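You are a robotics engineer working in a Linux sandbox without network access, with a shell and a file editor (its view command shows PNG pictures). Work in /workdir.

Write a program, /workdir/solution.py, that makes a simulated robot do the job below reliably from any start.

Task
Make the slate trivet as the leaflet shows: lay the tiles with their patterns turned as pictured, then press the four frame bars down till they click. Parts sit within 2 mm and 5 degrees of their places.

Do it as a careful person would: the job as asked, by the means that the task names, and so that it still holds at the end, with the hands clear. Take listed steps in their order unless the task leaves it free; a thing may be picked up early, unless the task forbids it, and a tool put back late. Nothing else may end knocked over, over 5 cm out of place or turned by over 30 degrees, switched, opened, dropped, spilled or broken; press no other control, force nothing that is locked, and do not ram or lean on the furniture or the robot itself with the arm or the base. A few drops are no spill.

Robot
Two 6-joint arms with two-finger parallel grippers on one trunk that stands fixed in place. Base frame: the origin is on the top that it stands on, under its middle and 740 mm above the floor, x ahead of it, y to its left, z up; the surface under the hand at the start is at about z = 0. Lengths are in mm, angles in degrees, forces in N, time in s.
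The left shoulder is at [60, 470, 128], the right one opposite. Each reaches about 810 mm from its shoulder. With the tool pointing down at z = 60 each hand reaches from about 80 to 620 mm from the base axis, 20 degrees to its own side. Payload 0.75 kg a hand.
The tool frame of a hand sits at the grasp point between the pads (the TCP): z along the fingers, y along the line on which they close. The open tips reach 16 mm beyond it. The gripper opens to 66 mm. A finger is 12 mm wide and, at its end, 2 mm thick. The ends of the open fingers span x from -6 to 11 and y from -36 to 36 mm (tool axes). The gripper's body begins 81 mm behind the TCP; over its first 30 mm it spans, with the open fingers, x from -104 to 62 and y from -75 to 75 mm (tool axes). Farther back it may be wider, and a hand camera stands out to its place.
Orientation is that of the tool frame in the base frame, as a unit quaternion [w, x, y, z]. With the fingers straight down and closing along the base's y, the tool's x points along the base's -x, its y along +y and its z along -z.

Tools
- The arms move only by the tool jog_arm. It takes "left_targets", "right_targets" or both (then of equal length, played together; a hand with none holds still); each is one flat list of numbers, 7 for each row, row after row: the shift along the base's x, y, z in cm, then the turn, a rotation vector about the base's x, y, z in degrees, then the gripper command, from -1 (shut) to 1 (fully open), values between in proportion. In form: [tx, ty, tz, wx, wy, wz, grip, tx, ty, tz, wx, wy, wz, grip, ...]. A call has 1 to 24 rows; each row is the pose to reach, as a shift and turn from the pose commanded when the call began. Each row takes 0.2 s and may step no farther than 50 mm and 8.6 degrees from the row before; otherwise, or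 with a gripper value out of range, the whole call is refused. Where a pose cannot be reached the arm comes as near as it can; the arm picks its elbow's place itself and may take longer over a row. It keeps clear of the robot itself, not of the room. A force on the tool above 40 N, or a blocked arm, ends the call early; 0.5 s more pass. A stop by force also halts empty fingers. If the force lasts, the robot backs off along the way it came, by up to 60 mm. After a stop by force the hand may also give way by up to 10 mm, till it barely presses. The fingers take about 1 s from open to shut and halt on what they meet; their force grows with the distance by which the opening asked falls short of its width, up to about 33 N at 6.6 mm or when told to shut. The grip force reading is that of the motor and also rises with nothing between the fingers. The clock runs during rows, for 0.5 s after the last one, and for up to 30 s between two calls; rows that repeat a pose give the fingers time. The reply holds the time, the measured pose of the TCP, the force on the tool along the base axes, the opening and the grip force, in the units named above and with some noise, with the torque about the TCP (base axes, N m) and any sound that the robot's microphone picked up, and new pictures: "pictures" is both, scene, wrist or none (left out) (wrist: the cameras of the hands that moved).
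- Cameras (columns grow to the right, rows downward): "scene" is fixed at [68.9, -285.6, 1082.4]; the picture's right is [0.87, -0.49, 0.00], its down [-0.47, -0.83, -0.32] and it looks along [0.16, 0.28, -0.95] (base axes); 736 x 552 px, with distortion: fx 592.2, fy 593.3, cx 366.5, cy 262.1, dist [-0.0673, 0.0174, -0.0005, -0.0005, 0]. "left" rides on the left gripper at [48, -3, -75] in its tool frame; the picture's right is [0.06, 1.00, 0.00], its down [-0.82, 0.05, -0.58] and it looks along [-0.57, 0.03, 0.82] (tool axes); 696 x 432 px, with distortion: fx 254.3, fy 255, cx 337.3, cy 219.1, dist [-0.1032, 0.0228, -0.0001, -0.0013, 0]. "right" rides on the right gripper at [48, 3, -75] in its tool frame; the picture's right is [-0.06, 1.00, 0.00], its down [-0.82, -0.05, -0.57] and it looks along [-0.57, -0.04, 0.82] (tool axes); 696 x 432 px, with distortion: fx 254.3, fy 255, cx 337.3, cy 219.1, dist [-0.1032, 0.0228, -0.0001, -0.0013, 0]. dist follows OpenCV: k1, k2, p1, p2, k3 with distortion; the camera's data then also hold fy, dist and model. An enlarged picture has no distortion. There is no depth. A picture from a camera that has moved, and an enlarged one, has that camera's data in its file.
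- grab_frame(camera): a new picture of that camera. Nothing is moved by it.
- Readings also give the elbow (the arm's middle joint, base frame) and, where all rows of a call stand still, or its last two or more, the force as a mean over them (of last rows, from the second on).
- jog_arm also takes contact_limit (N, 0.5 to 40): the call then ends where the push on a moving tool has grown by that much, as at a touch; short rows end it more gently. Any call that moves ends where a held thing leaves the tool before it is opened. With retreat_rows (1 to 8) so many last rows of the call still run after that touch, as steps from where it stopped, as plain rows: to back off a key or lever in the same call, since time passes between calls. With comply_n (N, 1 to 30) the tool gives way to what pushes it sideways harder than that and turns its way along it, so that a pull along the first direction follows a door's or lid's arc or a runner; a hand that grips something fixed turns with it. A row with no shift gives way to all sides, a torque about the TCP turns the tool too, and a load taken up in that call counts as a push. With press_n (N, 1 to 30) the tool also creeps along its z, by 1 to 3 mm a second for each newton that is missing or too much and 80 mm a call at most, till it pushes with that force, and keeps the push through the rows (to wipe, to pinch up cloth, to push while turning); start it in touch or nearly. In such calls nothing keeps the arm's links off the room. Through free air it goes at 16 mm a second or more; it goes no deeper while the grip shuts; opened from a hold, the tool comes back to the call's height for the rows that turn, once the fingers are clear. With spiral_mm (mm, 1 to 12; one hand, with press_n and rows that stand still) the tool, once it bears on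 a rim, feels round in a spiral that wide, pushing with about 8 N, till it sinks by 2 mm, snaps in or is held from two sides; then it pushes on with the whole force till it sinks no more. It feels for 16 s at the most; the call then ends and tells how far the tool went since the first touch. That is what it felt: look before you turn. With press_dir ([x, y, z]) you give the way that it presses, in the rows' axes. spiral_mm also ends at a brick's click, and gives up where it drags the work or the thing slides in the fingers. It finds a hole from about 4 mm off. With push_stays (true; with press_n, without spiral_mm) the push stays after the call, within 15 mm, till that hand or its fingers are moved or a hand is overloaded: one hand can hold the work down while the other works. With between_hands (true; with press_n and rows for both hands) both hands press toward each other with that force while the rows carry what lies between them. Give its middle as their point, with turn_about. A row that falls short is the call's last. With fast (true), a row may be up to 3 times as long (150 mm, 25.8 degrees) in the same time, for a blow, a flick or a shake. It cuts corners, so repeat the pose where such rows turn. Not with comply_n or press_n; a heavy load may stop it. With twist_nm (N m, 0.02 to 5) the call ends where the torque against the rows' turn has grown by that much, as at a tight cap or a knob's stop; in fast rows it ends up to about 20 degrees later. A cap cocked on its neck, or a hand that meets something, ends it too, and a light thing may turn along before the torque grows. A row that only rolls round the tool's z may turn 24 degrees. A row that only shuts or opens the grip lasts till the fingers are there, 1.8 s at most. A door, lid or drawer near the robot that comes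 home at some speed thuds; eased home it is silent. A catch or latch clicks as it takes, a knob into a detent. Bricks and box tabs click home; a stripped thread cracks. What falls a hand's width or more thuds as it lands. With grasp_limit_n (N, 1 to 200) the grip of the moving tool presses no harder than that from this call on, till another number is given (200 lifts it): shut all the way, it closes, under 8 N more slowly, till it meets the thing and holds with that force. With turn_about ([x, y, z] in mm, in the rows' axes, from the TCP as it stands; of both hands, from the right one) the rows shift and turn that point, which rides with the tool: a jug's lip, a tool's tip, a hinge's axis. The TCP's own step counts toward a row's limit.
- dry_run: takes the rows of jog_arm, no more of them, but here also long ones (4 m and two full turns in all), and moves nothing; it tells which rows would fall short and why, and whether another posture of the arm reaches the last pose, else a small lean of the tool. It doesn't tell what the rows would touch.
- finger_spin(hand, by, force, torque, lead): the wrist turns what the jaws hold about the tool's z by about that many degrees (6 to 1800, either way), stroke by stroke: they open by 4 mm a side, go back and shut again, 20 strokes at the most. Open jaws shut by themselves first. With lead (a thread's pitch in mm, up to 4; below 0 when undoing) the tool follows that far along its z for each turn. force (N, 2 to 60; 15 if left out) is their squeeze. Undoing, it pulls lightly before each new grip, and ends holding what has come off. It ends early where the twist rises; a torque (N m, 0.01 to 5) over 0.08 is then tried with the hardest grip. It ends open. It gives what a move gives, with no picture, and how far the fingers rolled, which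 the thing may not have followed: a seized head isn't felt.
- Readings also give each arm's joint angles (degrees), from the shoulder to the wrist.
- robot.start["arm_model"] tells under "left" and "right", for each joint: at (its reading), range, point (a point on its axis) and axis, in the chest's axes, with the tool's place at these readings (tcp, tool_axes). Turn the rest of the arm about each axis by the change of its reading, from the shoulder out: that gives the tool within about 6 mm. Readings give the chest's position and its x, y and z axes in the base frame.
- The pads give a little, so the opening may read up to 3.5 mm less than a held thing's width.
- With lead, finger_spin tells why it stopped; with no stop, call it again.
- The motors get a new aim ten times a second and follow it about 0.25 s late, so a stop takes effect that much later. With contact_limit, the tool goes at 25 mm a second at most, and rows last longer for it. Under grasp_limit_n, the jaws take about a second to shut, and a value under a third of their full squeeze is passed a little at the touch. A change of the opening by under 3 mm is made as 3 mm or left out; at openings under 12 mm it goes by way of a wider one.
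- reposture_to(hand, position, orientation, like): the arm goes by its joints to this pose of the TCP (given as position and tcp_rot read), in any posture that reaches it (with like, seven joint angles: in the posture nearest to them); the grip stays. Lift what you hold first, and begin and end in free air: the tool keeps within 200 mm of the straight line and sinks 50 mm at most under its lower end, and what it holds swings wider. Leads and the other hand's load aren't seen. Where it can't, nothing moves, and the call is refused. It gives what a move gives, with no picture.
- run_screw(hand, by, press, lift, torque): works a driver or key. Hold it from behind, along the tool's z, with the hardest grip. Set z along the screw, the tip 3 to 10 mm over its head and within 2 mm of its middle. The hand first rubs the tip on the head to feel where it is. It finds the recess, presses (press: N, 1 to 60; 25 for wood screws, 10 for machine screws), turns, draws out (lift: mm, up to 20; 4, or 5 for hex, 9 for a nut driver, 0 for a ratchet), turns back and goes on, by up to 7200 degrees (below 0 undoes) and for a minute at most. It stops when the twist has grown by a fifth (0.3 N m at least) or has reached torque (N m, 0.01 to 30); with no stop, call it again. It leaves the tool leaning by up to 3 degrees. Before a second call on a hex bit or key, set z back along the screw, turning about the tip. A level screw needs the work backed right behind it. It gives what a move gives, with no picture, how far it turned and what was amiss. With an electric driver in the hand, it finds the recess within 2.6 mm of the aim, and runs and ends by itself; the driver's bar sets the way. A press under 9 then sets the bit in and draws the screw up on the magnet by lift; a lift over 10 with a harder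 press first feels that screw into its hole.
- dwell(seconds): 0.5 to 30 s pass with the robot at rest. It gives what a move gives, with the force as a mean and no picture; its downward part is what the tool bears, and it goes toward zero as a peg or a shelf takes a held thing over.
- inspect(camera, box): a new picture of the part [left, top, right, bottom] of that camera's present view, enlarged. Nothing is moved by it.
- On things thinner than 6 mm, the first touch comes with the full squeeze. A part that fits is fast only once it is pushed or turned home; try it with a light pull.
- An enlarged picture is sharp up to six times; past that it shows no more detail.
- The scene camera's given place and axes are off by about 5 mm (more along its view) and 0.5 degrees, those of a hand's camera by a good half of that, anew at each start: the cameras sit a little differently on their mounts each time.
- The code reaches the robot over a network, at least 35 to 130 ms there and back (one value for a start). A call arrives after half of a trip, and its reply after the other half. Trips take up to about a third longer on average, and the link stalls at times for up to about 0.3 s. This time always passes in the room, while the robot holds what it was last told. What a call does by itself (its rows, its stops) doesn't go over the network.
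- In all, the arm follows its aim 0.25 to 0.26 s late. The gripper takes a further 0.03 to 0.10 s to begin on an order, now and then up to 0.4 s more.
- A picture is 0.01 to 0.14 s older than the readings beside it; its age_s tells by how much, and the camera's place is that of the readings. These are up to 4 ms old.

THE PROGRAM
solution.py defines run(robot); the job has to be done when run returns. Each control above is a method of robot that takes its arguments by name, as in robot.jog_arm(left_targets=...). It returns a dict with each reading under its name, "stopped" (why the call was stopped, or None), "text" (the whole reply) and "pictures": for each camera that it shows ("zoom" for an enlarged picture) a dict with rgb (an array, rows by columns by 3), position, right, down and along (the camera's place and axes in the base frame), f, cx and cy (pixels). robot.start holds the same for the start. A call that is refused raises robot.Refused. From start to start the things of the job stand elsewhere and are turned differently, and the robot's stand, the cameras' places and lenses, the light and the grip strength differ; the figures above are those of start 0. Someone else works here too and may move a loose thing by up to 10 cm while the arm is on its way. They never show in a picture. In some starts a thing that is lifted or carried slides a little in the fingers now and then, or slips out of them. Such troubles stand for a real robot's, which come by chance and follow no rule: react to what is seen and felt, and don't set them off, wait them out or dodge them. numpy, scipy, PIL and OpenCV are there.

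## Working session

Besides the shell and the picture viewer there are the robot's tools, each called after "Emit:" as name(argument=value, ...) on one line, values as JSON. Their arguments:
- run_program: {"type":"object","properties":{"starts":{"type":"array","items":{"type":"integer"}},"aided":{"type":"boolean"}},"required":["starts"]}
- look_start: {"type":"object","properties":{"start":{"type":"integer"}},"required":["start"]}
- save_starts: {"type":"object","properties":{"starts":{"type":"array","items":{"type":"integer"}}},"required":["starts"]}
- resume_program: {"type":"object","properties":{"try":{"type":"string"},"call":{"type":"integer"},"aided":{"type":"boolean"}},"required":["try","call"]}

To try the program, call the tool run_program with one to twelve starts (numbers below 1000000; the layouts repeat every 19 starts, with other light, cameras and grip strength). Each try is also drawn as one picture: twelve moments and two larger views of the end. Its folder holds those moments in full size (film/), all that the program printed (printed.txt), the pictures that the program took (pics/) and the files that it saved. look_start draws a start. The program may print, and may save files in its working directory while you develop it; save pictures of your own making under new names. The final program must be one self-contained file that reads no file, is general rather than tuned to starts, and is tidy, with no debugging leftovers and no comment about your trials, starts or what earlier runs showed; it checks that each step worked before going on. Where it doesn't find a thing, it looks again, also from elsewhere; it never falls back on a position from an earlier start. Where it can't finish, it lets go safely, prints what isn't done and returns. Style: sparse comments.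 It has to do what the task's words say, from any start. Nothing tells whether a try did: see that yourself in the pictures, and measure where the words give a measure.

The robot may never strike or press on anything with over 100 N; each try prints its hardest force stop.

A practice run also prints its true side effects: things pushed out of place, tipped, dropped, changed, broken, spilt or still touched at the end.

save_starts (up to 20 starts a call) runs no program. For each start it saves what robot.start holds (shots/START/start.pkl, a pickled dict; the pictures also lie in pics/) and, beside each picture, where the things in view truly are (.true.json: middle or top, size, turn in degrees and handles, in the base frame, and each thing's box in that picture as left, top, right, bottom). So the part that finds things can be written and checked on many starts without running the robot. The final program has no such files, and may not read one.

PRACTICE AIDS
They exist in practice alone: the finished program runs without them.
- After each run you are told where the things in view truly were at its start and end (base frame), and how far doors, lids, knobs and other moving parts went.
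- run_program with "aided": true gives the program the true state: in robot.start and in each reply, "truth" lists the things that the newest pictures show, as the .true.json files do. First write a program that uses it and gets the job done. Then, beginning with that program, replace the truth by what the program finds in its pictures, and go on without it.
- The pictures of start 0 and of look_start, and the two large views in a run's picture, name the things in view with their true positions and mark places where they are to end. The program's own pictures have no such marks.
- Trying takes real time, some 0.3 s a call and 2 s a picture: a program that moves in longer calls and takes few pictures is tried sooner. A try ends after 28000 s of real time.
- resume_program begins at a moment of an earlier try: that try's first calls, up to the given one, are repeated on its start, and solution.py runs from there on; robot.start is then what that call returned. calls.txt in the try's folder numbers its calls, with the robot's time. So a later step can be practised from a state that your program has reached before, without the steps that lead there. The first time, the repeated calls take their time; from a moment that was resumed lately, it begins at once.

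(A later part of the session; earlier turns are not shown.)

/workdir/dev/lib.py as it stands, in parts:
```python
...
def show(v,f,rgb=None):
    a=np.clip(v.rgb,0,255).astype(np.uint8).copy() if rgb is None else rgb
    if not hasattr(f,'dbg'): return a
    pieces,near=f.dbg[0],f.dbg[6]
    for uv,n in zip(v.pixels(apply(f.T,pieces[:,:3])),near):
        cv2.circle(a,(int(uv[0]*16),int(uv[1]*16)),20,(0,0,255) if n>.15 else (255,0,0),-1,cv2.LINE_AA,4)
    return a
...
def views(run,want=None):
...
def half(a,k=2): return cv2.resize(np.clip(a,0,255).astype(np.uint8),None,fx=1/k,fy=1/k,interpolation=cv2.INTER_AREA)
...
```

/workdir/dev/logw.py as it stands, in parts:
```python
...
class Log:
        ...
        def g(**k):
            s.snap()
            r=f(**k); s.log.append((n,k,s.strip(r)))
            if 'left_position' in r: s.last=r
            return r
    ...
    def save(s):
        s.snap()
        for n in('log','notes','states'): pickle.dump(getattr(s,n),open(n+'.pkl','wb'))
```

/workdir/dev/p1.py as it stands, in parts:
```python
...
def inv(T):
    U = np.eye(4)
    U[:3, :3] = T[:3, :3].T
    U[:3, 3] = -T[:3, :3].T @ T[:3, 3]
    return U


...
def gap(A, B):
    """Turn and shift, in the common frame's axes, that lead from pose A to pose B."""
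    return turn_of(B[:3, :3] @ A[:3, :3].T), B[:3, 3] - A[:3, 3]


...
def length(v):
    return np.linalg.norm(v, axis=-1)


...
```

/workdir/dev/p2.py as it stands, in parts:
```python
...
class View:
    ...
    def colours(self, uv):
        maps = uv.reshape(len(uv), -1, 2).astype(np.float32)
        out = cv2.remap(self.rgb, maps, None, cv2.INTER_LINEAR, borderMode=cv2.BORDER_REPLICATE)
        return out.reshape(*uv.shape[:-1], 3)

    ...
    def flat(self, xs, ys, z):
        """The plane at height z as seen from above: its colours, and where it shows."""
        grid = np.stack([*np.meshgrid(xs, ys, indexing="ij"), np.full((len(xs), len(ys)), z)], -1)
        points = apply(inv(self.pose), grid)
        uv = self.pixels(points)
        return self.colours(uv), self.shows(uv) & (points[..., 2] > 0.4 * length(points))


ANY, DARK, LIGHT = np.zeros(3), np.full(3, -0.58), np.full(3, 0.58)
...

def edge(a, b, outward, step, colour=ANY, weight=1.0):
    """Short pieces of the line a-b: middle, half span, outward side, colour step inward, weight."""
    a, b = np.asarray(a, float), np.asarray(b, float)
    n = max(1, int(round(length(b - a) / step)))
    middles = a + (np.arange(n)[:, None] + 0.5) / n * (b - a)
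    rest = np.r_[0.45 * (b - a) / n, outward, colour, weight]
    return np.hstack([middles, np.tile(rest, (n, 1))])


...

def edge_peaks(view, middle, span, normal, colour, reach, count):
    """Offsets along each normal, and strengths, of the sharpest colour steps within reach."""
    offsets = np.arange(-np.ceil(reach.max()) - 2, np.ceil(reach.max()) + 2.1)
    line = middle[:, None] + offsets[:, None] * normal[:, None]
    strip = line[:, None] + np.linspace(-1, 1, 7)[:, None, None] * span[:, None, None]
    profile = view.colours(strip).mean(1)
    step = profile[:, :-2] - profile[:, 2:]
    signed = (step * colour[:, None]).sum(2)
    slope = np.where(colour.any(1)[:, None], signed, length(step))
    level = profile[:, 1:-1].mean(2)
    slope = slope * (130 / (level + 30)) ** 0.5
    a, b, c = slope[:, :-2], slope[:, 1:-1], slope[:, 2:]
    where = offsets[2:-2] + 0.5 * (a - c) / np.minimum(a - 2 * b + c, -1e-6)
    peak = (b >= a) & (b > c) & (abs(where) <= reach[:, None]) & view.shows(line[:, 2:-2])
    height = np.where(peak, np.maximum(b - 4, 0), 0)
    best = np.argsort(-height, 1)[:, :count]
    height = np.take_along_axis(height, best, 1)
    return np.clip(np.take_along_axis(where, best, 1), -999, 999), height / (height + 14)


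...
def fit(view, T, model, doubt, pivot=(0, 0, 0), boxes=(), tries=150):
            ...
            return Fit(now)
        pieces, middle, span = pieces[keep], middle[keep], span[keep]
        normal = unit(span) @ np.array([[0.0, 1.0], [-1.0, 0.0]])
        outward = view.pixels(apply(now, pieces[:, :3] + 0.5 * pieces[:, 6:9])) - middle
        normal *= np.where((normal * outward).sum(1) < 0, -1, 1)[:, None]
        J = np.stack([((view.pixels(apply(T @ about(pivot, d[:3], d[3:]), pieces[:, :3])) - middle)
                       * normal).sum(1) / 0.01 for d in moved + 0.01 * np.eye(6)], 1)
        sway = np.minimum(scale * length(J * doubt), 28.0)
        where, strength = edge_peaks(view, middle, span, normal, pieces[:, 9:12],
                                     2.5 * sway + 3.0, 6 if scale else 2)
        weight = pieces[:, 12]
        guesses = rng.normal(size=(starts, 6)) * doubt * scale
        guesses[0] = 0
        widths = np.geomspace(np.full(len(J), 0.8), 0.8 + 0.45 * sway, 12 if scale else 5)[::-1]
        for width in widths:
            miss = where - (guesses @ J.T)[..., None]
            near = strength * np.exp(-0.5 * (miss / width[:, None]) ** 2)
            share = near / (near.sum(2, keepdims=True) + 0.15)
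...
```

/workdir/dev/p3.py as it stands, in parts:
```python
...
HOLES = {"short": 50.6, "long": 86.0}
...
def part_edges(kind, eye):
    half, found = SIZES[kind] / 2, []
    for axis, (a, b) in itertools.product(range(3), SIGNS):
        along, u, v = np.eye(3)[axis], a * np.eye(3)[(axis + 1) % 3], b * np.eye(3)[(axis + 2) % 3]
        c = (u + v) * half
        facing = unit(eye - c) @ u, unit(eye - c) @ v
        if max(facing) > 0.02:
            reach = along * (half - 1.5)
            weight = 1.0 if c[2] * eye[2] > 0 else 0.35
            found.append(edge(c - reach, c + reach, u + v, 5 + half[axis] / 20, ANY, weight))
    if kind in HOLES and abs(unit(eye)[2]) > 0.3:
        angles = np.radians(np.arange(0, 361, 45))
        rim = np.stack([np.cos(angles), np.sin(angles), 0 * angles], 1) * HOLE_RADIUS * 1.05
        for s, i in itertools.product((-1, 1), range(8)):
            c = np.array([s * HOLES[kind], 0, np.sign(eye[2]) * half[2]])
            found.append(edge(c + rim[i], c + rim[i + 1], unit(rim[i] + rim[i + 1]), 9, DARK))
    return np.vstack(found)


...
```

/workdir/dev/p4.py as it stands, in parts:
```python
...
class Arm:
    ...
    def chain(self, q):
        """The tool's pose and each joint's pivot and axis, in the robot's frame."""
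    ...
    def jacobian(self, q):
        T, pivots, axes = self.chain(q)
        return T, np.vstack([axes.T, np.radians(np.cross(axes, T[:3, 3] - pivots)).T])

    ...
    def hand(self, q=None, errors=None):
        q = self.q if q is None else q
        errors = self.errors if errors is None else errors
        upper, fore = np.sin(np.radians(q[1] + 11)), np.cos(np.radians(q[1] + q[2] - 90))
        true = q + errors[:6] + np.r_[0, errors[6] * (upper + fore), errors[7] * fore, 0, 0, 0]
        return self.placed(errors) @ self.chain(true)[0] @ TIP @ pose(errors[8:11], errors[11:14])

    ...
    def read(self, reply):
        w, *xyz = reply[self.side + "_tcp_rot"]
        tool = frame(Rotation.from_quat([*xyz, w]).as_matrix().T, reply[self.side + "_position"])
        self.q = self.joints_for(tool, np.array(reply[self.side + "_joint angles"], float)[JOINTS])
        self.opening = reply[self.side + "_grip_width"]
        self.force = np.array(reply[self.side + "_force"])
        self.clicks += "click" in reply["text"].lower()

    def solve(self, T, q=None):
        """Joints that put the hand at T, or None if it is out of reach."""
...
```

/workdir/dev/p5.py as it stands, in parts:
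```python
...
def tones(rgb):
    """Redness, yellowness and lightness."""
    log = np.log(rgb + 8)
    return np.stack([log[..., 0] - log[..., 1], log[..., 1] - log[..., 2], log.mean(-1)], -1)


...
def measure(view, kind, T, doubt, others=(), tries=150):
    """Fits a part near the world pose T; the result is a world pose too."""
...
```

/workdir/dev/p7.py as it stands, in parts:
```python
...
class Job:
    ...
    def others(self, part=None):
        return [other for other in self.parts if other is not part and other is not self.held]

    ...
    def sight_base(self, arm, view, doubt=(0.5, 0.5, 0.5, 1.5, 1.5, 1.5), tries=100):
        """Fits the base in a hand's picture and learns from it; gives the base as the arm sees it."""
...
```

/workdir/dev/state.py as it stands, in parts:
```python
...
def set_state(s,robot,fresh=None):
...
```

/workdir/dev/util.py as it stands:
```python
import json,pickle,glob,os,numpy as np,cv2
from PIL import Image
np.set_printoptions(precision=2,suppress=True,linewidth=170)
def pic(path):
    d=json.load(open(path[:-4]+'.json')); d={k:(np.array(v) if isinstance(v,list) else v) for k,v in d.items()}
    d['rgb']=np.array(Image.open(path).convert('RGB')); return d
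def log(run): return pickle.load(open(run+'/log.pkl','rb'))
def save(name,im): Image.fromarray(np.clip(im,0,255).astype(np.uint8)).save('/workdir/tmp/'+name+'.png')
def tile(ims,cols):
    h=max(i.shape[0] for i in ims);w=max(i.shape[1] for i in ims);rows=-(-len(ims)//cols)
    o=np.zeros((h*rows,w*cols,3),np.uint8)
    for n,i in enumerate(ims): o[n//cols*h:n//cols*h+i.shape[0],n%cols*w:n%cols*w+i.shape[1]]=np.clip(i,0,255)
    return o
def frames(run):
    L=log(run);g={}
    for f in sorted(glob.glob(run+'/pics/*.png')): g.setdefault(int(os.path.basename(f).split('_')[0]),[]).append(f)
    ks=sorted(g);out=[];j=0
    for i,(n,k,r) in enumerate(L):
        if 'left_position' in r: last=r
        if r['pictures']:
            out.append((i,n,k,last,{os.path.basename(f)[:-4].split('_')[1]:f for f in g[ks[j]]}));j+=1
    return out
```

```bash
cd /workdir/runs/012_start15; head -28 printed.txt | cut -c1-200; python3 - <<'E'
import pickle,numpy as np
L=pickle.load(open('log.pkl','rb'))
print(L[-1][2]['text'][:700])
E
```

```text
[205] q [60.25 37.13 69.86  4.88 79.46 57.79]
[206]  cmd [0. 0. 0.] mv [-0.32  0.24  0.47  0.5  -2.4   0.9 ] dq [-0.18 -0.11  0.06 -0.03  0.51 -0.61] F [-1.5  -3.07  2.25] [-0.05, 0.07, 0.05]
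[207]  cmd [ 0.  0. -4.] mv [-0.2   0.13  0.58  0.5  -2.    0.6 ] dq [-0.14 -0.14  0.15 -0.07  0.29 -0.69] F [-2.42 -6.09  7.4 ] [0.07, 0.04, 0.1]
[208]  cmd [ 0.  0. -8.] mv [ 0.04  0.03  0.69  0.7  -1.6   0.3 ] dq [-0.14 -0.21  0.32 -0.05 -0.06 -0.83] F [-3.74 -8.77 13.22] [0.18, 0.05, 0.09]
[209]  cmd [  0.   0. -12.] mv [ 0.39 -0.21  0.67  0.7  -1.4   0.1 ] dq [-0.12 -0.47  0.8  -0.06 -0.7  -0.84] F [ -4.29 -10.36  16.25] [0.25, 0.05, 0.13]
[210]  cmd [  0.   0. -16.] mv [ 0.52 -0.2   0.89  0.8  -1.1  -0.1 ] dq [-0.13 -0.46  0.81 -0.01 -0.81 -1.1 ] F [ -5.74 -12.63  19.  ] [0.31, 0.1, 0.13]
[211]  cmd [  0.   0. -20.] mv [ 0.98 -0.42  0.87  1.   -0.9  -0.2 ] dq [-0.16 -0.78  1.36  0.04 -1.55 -1.18] F [ -5.88 -13.95  21.55] [0.32, 0.07, 0.16]
[211] [0.47 0.88 0.  ] [-0.88  0.47  0.  ]
[212]  cmd [ -2.65   1.4  -20.  ] mv [ 0.98 -0.42  0.87  1.   -0.9  -0.2 ] dq [-0.16 -0.78  1.36  0.04 -1.55 -1.18] F [ -5.75 -14.23  20.91] [0.41, 0.06, 0.12]
[213]  cmd [ -5.31   2.8  -20.  ] mv [ 0.97 -0.43  0.75  1.   -1.   -0.3 ] dq [-0.17 -0.79  1.41  0.05 -1.59 -1.07] F [ -5.1  -14.12  20.99] [0.34, 0.06, 0.14]
[214]  cmd [ -7.96   4.2  -20.  ] mv [ 0.94 -0.44  0.3   0.8  -1.   -0.3 ] dq [-0.16 -0.83  1.47  0.07 -1.63 -0.61] F [ -4.73 -15.11  21.05] [0.4, 0.13, 0.14]
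[215]  cmd [-10.61   5.6  -20.  ] mv [ 0.81 -0.56  0.08  0.7  -0.9  -0.3 ] dq [-0.08 -0.8   1.41 -0.07 -1.58 -0.27] F [ -4.68 -16.    22.57] [0.38, 0.09, 0.18]
[216]  cmd [ -7.96   4.2  -20.  ] mv [ 0.81 -0.56  0.08  0.7  -0.7  -0.3 ] dq [-0.07 -0.76  1.35 -0.07 -1.56 -0.26] F [ -6.43 -18.34  21.1 ] [0.42, 0.03, 0.09]
[217]  cmd [ -5.31   2.8  -20.  ] mv [ 0.81 -0.56  0.08  0.7  -0.7  -0.3 ] dq [-0.07 -0.76  1.35 -0.07 -1.56 -0.26] F [ -5.09 -15.99  22.7 ] [0.43, 0.11, 0.1]
[218]  cmd [ -2.65   1.4  -20.  ] mv [ 0.94 -0.55  0.3   0.9  -0.7  -0.3 ] dq [-0.11 -0.81  1.43 -0.03 -1.67 -0.54] F [ -5.67 -14.41  22.3 ] [0.36, 0.06, 0.1]
[219]  cmd [ -0.  -0. -20.] mv [ 0.97 -0.43  0.75  1.1  -0.7  -0.3 ] dq [-0.16 -0.73  1.3   0.05 -1.54 -1.06] F [ -6.44 -13.79  21.72] [0.38, 0.06, 0.11]
[220]  cmd [  2.65  -1.4  -20.  ] mv [ 0.98 -0.42  0.87  1.2  -0.7  -0.3 ] dq [-0.17 -0.71  1.27  0.04 -1.52 -1.18] F [ -6.83 -13.64  21.19] [0.36, 0.06, 0.1]
[221]  cmd [  5.31  -2.8  -20.  ] mv [ 1.11 -0.41  1.09  1.4  -0.6  -0.4 ] dq [-0.2  -0.73  1.32  0.09 -1.64 -1.46] F [ -7.78 -13.2   21.57] [0.45, 0.17, 0.18]
[222]  cmd [  7.96  -4.2  -20.  ] mv [ 1.24 -0.4   1.42  1.5  -0.6  -0.3 ] dq [-0.23 -0.79  1.4   0.13 -1.74 -1.85] F [ -9.06 -15.21  19.88] [0.49, 0.08, 0.15]
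[223]  cmd [ 10.61  -5.6  -20.  ] mv [ 1.27 -0.39  1.88  1.6  -0.6  -0.8 ] dq [-0.23 -0.73  1.4   0.11 -1.78 -2.31] F [ -8.54 -13.    22.34] [0.46, 0.14, 0.16]
[224]  cmd [  7.96  -4.2  -20.  ] mv [ 1.39 -0.39  1.87  1.6  -0.7  -0.8 ] dq [-0.26 -0.82  1.56  0.17 -1.94 -2.36] F [ -8.59 -13.44  22.12] [0.44, 0.16, 0.21]
[225]  cmd [  5.31  -2.8  -20.  ] mv [ 1.39 -0.39  1.87  1.6  -0.7  -0.8 ] dq [-0.26 -0.82  1.56  0.17 -1.94 -2.36] F [ -8.04 -13.96  20.94] [0.49, 0.12, 0.16]
[226]  cmd [  2.65  -1.4  -20.  ] mv [ 1.26 -0.4   1.65  1.6  -0.7  -0.8 ] dq [-0.24 -0.76  1.45  0.12 -1.81 -2.09] F [ -7.76 -14.08  21.46] [0.42, 0.12, 0.19]
[227]  cmd [ -0.   0. -20.] mv [ 1.13 -0.52  1.44  1.4  -0.7  -0.8 ] dq [-0.16 -0.76  1.44 -0.02 -1.78 -1.75] F [ -7.   -15.12  21.61] [0.45, 0.12, 0.23]
[227] 
[228]  cmd [  1.4    2.65 -20.  ] mv [ 0.9  -0.41  1.45  1.4  -0.3  -0.6 ] dq [-0.13 -0.51  0.98 -0.05 -1.31 -1.68] F [-10.34 -20.97  21.01] [0.54, 0.07, 0.2]
[229]  cmd [  2.8    5.31 -20.  ] mv [ 0.44 -0.18  1.47  1.7   0.4  -0.2 ] dq [-0.1   0.    0.   -0.1  -0.34 -1.59] F [-12.53 -25.42  22.88] [0.53, 0.09, 0.22]
Traceback (most recent call last):
time_s: 387.3
left_position: [275.2, 435.5, 240.7]
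left_tcp_rot: [0.024, 0.002, 1.0, 0.013]
left_force: [0.0, 0.0, -0.2]
left_wrist_torque: [0.01, -0.01, 0.02]
left_grip_width: 66.0
left_grasp_force: 0.0
left_joint angles: [10.9, -28.3, 0.0, 114.5, -2.0, 91.4, 10.5]
left_elbow: [-27.9, 487.0, 420.1]
right_position: [291.9, -34.4, 45.9]
right_tcp_rot: [-0.065, -0.026, 0.997, -0.029]
right_force: [-2.3, -5.1, 7.3]
right_wrist_torque: [0.19, -0.02, 0.07]
right_grip_width: 51.7
right_grasp_force: 0.0
right_joint angles: [60.1, 37.4, 0.0, 69.4, 4.7, 80.0, 55.9]
right_elbow: [174.0, -270.9, 330.0]
right joints allow a turn about the tool's z of: [110.0, -230.0]
chest position: [0.0, 0.0, 127.9]
ch
```

```bash
cd /workdir/dev; cat > /workdir/tmp/k.py <<'E'
import sys;sys.path.insert(0,'/workdir/dev')
from lib import *
S=pickle.load(open('/workdir/runs/011_start15/states.pkl','rb'));j=set_state(S[205],None);arm=j.active
L=log('/workdir/runs/012_start15');aim=arm.aim.copy();C=arm.chain(aim)[0]
def ik(T,q):
    for _ in range(10):
        P,J=arm.jacobian(q);q=q+np.linalg.solve(J,np.r_[gap(P,T)])
    return q
for n,k,r in L[1:-1]:
    C[:3,3]+=np.array(k['right_targets'][-7:-4])*10
    aim=ik(C,aim);arm.read(r);J=arm.jacobian(arm.q)[1]
    F=np.array(r['right_mean force']);tq=J[:3].T@r['right_wrist_torque']+np.degrees(J[3:]).T@F/1000
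    print(aim-arm.q,tq)
E
python3 /workdir/tmp/k.py
```

```text
[ 0.13  0.19 -0.87  0.03 -0.39  0.49] [-0.01 -0.75  0.46 -0.01  0.81 -0.05]
[ 0.09  0.46 -0.61  0.08 -0.77  0.52] [-0.25 -3.15 -0.14 -0.06  1.43 -0.11]
[ 0.1   0.8  -0.45  0.07 -1.01  0.61] [-0.31 -5.86 -0.92  0.04  2.05 -0.11]
[ 0.08  1.33 -0.61  0.09 -0.96  0.57] [-0.4  -7.28 -1.31  0.04  2.37 -0.16]
[ 0.09  1.59 -0.32  0.06 -1.42  0.77] [-0.29 -8.44 -1.3   0.17  2.93 -0.17]
[ 0.11  2.19 -0.58  0.01 -1.25  0.8 ] [-0.51 -9.63 -1.66  0.07  3.17 -0.2 ]
[ 0.44  2.17 -0.54  0.05 -1.3   1.12] [-0.67 -9.38 -1.52  0.05  3.11 -0.17]
[ 0.78  2.17 -0.56  0.08 -1.3   1.34] [-0.9  -9.39 -1.6  -0.08  3.09 -0.18]
[ 1.11  2.19 -0.6   0.09 -1.29  1.2 ] [-1.29 -9.38 -1.44 -0.15  3.2  -0.19]
[ 1.37  2.15 -0.53  0.27 -1.38  1.18] [ -1.48 -10.07  -1.63  -0.29   3.38  -0.23]
[ 1.02  2.12 -0.48  0.23 -1.37  0.84] [-1.34 -9.17 -0.47 -0.26  3.86 -0.14]
[ 0.69  2.14 -0.5   0.2  -1.33  0.52] [ -1.38 -10.15  -1.64  -0.15   3.38  -0.15]
[ 0.4   2.2  -0.61  0.11 -1.17  0.49] [ -0.76 -10.01  -1.82   0.02   3.19  -0.14]
[ 0.11  2.14 -0.51  0.01 -1.27  0.69] [-0.27 -9.76 -1.72  0.21  3.14 -0.16]
[-0.21  2.15 -0.53 -0.02 -1.24  0.49] [-0.08 -9.47 -1.55  0.28  3.16 -0.14]
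[-0.51  2.19 -0.63 -0.1  -1.07  0.45] [ 0.51 -9.68 -1.65  0.6   3.18 -0.24]
[-0.82  2.28 -0.76 -0.18 -0.92  0.52] [ 0.57 -8.73 -0.59  0.53  3.53 -0.21]
[-1.15  2.26 -0.82 -0.2  -0.83  0.66] [  0.87 -10.06  -1.81   0.74   3.2   -0.22]
[-0.79  2.31 -0.92 -0.22 -0.72  1.03] [ 0.84 -9.89 -1.61  0.69  3.31 -0.26]
[-0.46  2.28 -0.86 -0.19 -0.77  1.35] [ 0.43 -9.36 -1.31  0.54  3.25 -0.22]
[-0.14  2.19 -0.7  -0.1  -0.95  1.4 ] [ 0.31 -9.56 -1.39  0.44  3.32 -0.24]
[ 0.11  2.17 -0.66  0.08 -1.02  1.37] [-0.22 -9.61 -1.31  0.21  3.4  -0.28]
[ 0.09  2.55 -1.33  0.1  -0.98  1.36] [-0.15 -8.87  0.68  0.18  4.64 -0.26]
[ 0.08  2.66 -1.51  0.14 -1.43  1.33] [-0.2  -9.39  1.58  0.13  5.71 -0.28]
```

```bash
cd /workdir/dev; cat > /workdir/tmp/v.py <<'E'
import sys;sys.path.insert(0,'/workdir/dev')
from lib import *
V=views('11',['check','lay'])
print([(v.n['index'],v.n['tag']) for v in V],V[0].rgb.shape)
sel=[v for v in V if v.n['index'] in (92,180,84,342)]
save('a',tile([half(v.rgb,1.0) for v in sel],2))
E
python3 /workdir/tmp/v.py
```

```text
[(77, 'lay'), (81, 'lay'), (92, 'check'), (106, 'lay'), (109, 'lay'), (119, 'check'), (134, 'lay'), (136, 'lay'), (149, 'check'), (162, 'lay'), (166, 'lay'), (180, 'check'), (197, 'lay'), (199, 'lay'), (209, 'check'), (226, 'lay'), (230, 'lay'), (242, 'check'), (254, 'lay'), (257, 'lay'), (266, 'check'), (279, 'lay'), (283, 'lay'), (292, 'check'), (304, 'lay'), (306, 'lay'), (318, 'check'), (332, 'lay'), (334, 'lay'), (342, 'check')] (434, 696, 3)
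```

View /workdir/tmp/a.png

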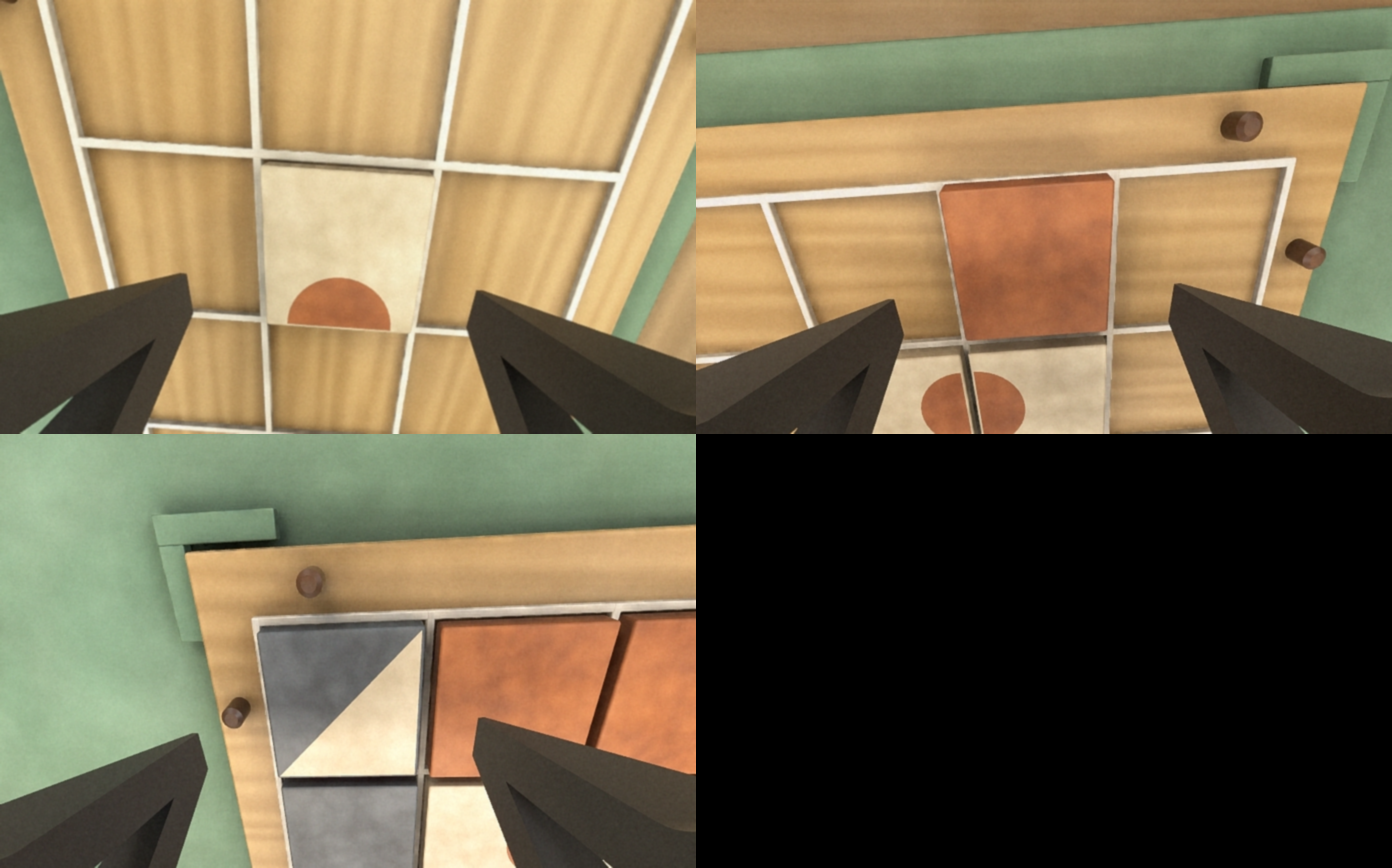

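```bash
cd /workdir/dev; python3 - <<'E'
import re
def sub(f,a,b,n=1):
    s=open(f).read(); assert a in s,(f,a); open(f,'w').write(s.replace(a,b,n))
sub('p2.py','''def edge(a, b, outward, step, colour=ANY, weight=1.0):
    """Short pieces of the line a-b: middle, half span, outward side, colour step inward, weight."""''','''def edge(a, b, outward, step, colour=ANY, weight=1.0, plain=False):
    """Short pieces of the line a-b, with the colour's step inward and whether the inside is plain."""''')
sub('p2.py','outward, colour, weight]','outward, colour, weight, plain]')
sub('p2.py','def edge_peaks(view, middle, span, normal, colour, reach, count):','def edge_peaks(view, middle, span, normal, colour, plain, reach, count):')
sub('p2.py','''    return np.clip(np.take_along_axis(where, best, 1), -999, 999), height / (height + 14)''','''    where = np.clip(np.take_along_axis(where, best, 1), -999, 999)
    spots = middle[:, None, None] + (where[..., None] - (3, 7, 11))[..., None] * normal[:, None, None]
    inside = view.colours(spots[:, None] + np.linspace(-1, 1, 3)[:, None, None, None] * span[:, None, None, None]).mean(1)
    patchy = length(inside[:, :, 1:] - inside[:, :, :1]).max(2) * plain[:, None]
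    return where, height / (height + 14) * (0.35 + 0.65 / (1 + (patchy / 20) ** 4))''')
sub('p2.py','''normal, pieces[:, 9:12],
''','''normal, pieces[:, 9:12], pieces[:, 13],
''')
sub('p3.py','''            weight = 1.0 if c[2] * eye[2] > 0 else 0.35
            found.append(edge(c - reach, c + reach, u + v, 5 + half[axis] / 20, ANY, weight))''','''            top = c[2] * eye[2] > 0
            found.append(edge(c - reach, c + reach, u + v, 5 + half[axis] / 20, ANY,
                              1.0 if top else 0.35, top and kind not in HOLES))''')
E
cat > /workdir/tmp/v.py <<'E'
import sys;sys.path.insert(0,'/workdir/dev')
from lib import *
S=pickle.load(open('/workdir/runs/011_start15/states.pkl','rb'))
ims=[]
for v in views('11',['check']):
    i=v.n['index'];j=set_state(S[i-1],None);arm=j.active
    part=min(j.parts,key=lambda p:length(p.T[:3,3]-arm.hand()[:3,3]))
    base=j.sight_base(arm,v);v.pose=inv(base)@v.pose
    f=measure(v,part.kind,part.T,(2.5,2.5,2,2,2,1.5),j.others(part))
    print(i,part.kind,round(f.support,2),np.r_[gap(part.T,f.T)],f.spread)
    f.T=inv(v.pose)@f.T;ims.append(show(v,f)[60:400,180:520])
save('a',tile(ims,4))
E
python3 /workdir/tmp/v.py
```

```text
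  base 1.0 97 [-0.12 -0.1   0.09 -0.19 -0.26 -0.36] [0.12 0.08 0.05 0.11 0.11 0.08]
92 sun 0.96 [ 0.37 -1.23  0.09  0.33 -0.2  -1.06] [1.24 0.61 0.26 0.1  0.08 0.33]
  base 1.0 109 [ 0.13 -0.02 -0.01 -0.08 -0.1  -0.01] [0.08 0.09 0.05 0.12 0.09 0.07]
119 sun 0.96 [ 2.19  0.58 -0.29  0.41 -0.06 -0.51] [0.93 0.48 0.28 0.14 0.08 0.33]
  base 1.0 71 [ 0.18  0.16 -0.08 -0.43  0.52  0.36] [0.13 0.15 0.06 0.13 0.18 0.1 ]
149 rust 0.99 [-0.24 -0.47 -0.06  0.17 -0.6   0.75] [0.99 0.5  0.26 0.13 0.07 0.31]
  base 0.96 79 [-0.11  0.2   0.07  0.66 -0.52  0.28] [0.14 0.31 0.04 0.22 0.17 0.13]
180 rust 1.0 [-0.08 -3.29  0.08  2.31  0.5   1.69] [1.   0.5  0.25 0.11 0.07 0.3 ]
  base 0.97 74 [-0.17 -0.25 -0.03 -0.14 -0.57 -0.28] [0.16 0.29 0.04 0.2  0.19 0.24]
209 rust 0.99 [-0.45 -1.   -0.04  0.09 -0.29 -0.09] [1.06 0.57 0.25 0.11 0.07 0.31]
  base 0.87 60 [ 0.31  0.16 -0.08  0.19  0.82 -0.29] [0.28 0.31 0.05 0.21 0.35 0.36]
242 rust 1.0 [ 0.32 -3.48  0.    3.94  0.38  0.97] [0.95 0.47 0.24 0.1  0.07 0.28]
  base 1.0 62 [ 0.05  0.03 -0.05 -0.17  1.01 -0.27] [0.19 0.1  0.06 0.14 0.17 0.1 ]
266 gray 1.0 [-0.06 -0.06 -0.04  0.49 -0.89  0.58] [0.54 0.98 0.26 0.07 0.15 0.33]
  base 1.0 96 [ 0.3  -0.02 -0.01 -0.38 -0.1   0.27] [0.26 0.11 0.04 0.15 0.19 0.1 ]
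292 gray 0.99 [-0.81 -0.01  0.03  0.37  0.18  0.71] [0.56 1.09 0.25 0.07 0.1  0.3 ]
  base 0.88 40 [-0.01  0.03  0.05  0.35 -0.33 -0.07] [0.36 0.32 0.1  0.34 0.27 0.38]
318 corner 1.0 [ 0.43 -3.56 -0.02  3.91  0.66  0.5 ] [1.15 0.6  0.27 0.11 0.08 0.31]
  base 1.0 26 [ 0.    0.07  0.04 -0.37 -1.13 -1.19] [0.44 0.4  0.14 0.28 0.39 0.54]
342 corner 1.0 [ 0.72 -1.11  0.27  0.27 -1.11 -1.54] [1.06 0.58 0.28 0.13 0.08 0.34]
```

View /workdir/tmp/a.png

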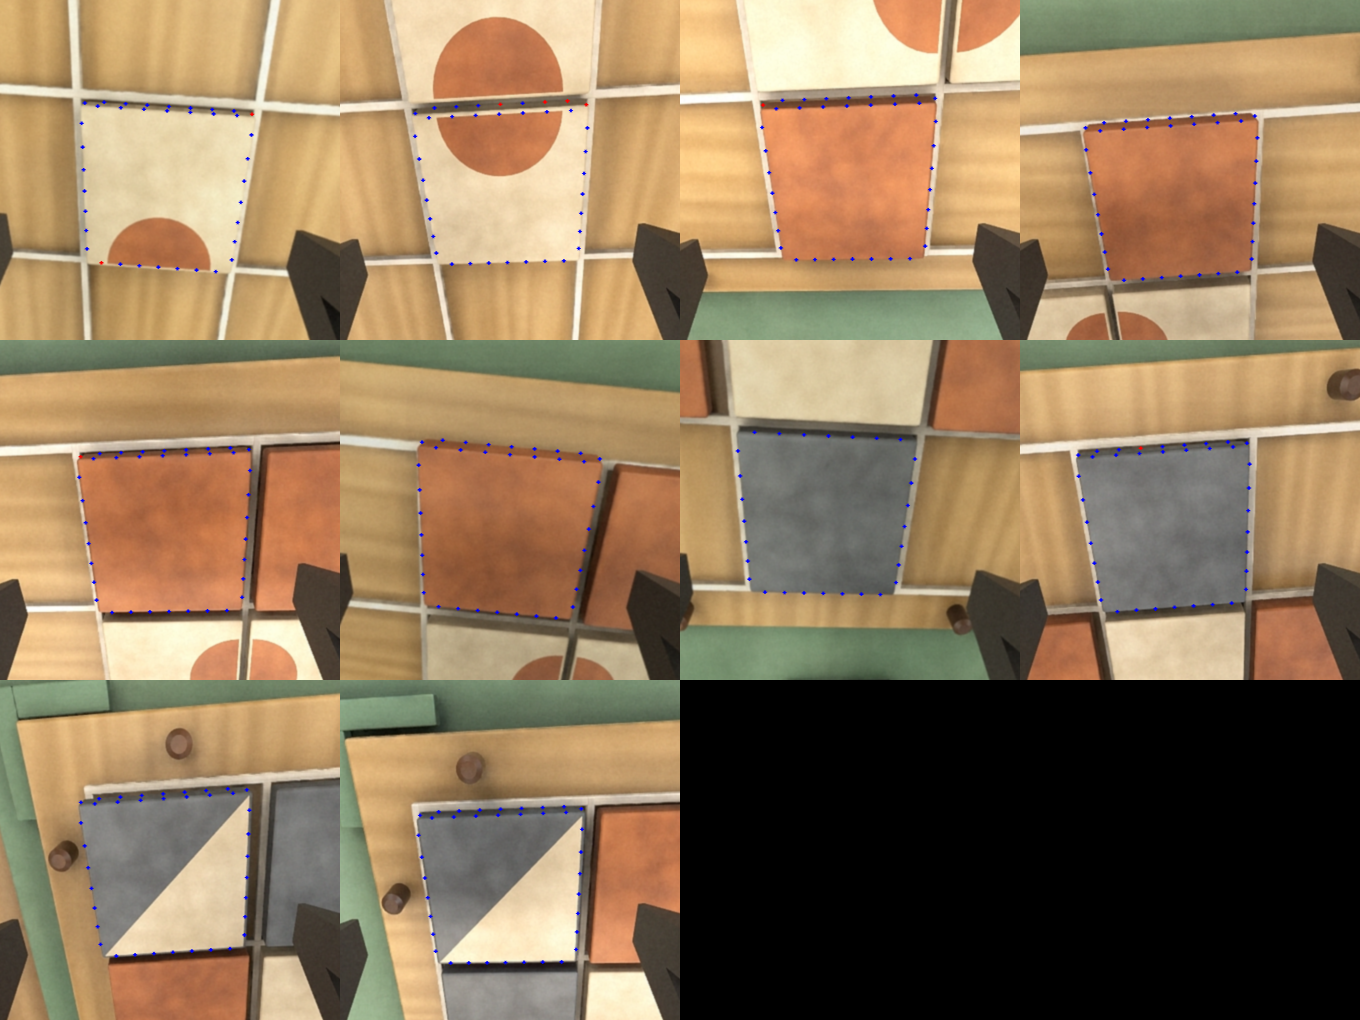

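```bash
cd /workdir/dev; cat > /workdir/tmp/v.py <<'E'
import sys;sys.path.insert(0,'/workdir/dev')
import lib
from lib import *
pe=lib.part_edges
def pe2(kind,eye):
    e=pe(kind,eye);e[:,13]=0;return e
lib.part_edges=pe2
S=pickle.load(open('/workdir/runs/011_start15/states.pkl','rb'))
ims=[]
for v in views('11',['pick']):
    i=v.n['index'];j=set_state(S[i],None);arm=j.active
    part=min(j.parts,key=lambda p:length(p.T[:3,3]-arm.hand()[:3,3]))
    if part.kind not in('sun','corner') or arm.hand()[2,3]>25: continue
    f=measure(v,part.kind,part.T,(1,1,1,1,1,1))
    v.pose=inv(f.T)@v.pose;g=np.arange(-27,27.01,.1);rgb,_=v.flat(g,g,5);ims.append(rgb)
    t=tones(rgb)
    if part.kind=='sun':
        m=(t[...,0]>(t[100:150,250:290,0].mean()+t[400:450,250:290,0].mean())/2);m[:,:60]=0;m[:,-60:]=0;m[515:]=0;m[:100]=0
        a=np.argwhere(m);print('sun x',g[a[:,0].min()],g[a[:,0].max()],'y',g[a[:,1].min()],g[a[:,1].max()],'area',m.sum()*.01)
    else:
        l=np.exp(t[...,2]);m=l>(l[100:150,100:150].mean()+l[400:450,400:450].mean())/2
        for k in(150,270,400): print('corner',g[k],g[np.flatnonzero(m[k,20:515])[[0,-1]]+20],g[np.flatnonzero(m[20:515,k])[[0,-1]]+20])
save('a',half(tile(ims,4),1.5))
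E
python3 /workdir/tmp/v.py
```

```text
sun x 6.500000000000476 23.200000000000713 y -16.799999999999855 16.800000000000622 area 442.12
sun x 6.000000000000469 22.90000000000071 y -16.999999999999858 17.100000000000627 area 451.36
corner -11.999999999999787 [12.9 23.9] [12.7 24.1]
corner 3.836930773104541e-13 [ 0.8 23.9] [ 0.9 23.9]
corner 13.000000000000568 [-12.4  23.8] [-12.1  24. ]
corner -11.999999999999787 [12.9 23.9] [12.8 23.9]
corner 3.836930773104541e-13 [ 1.  23.9] [ 1.  23.8]
corner 13.000000000000568 [-12.2  23.8] [-12.1  23.8]
```

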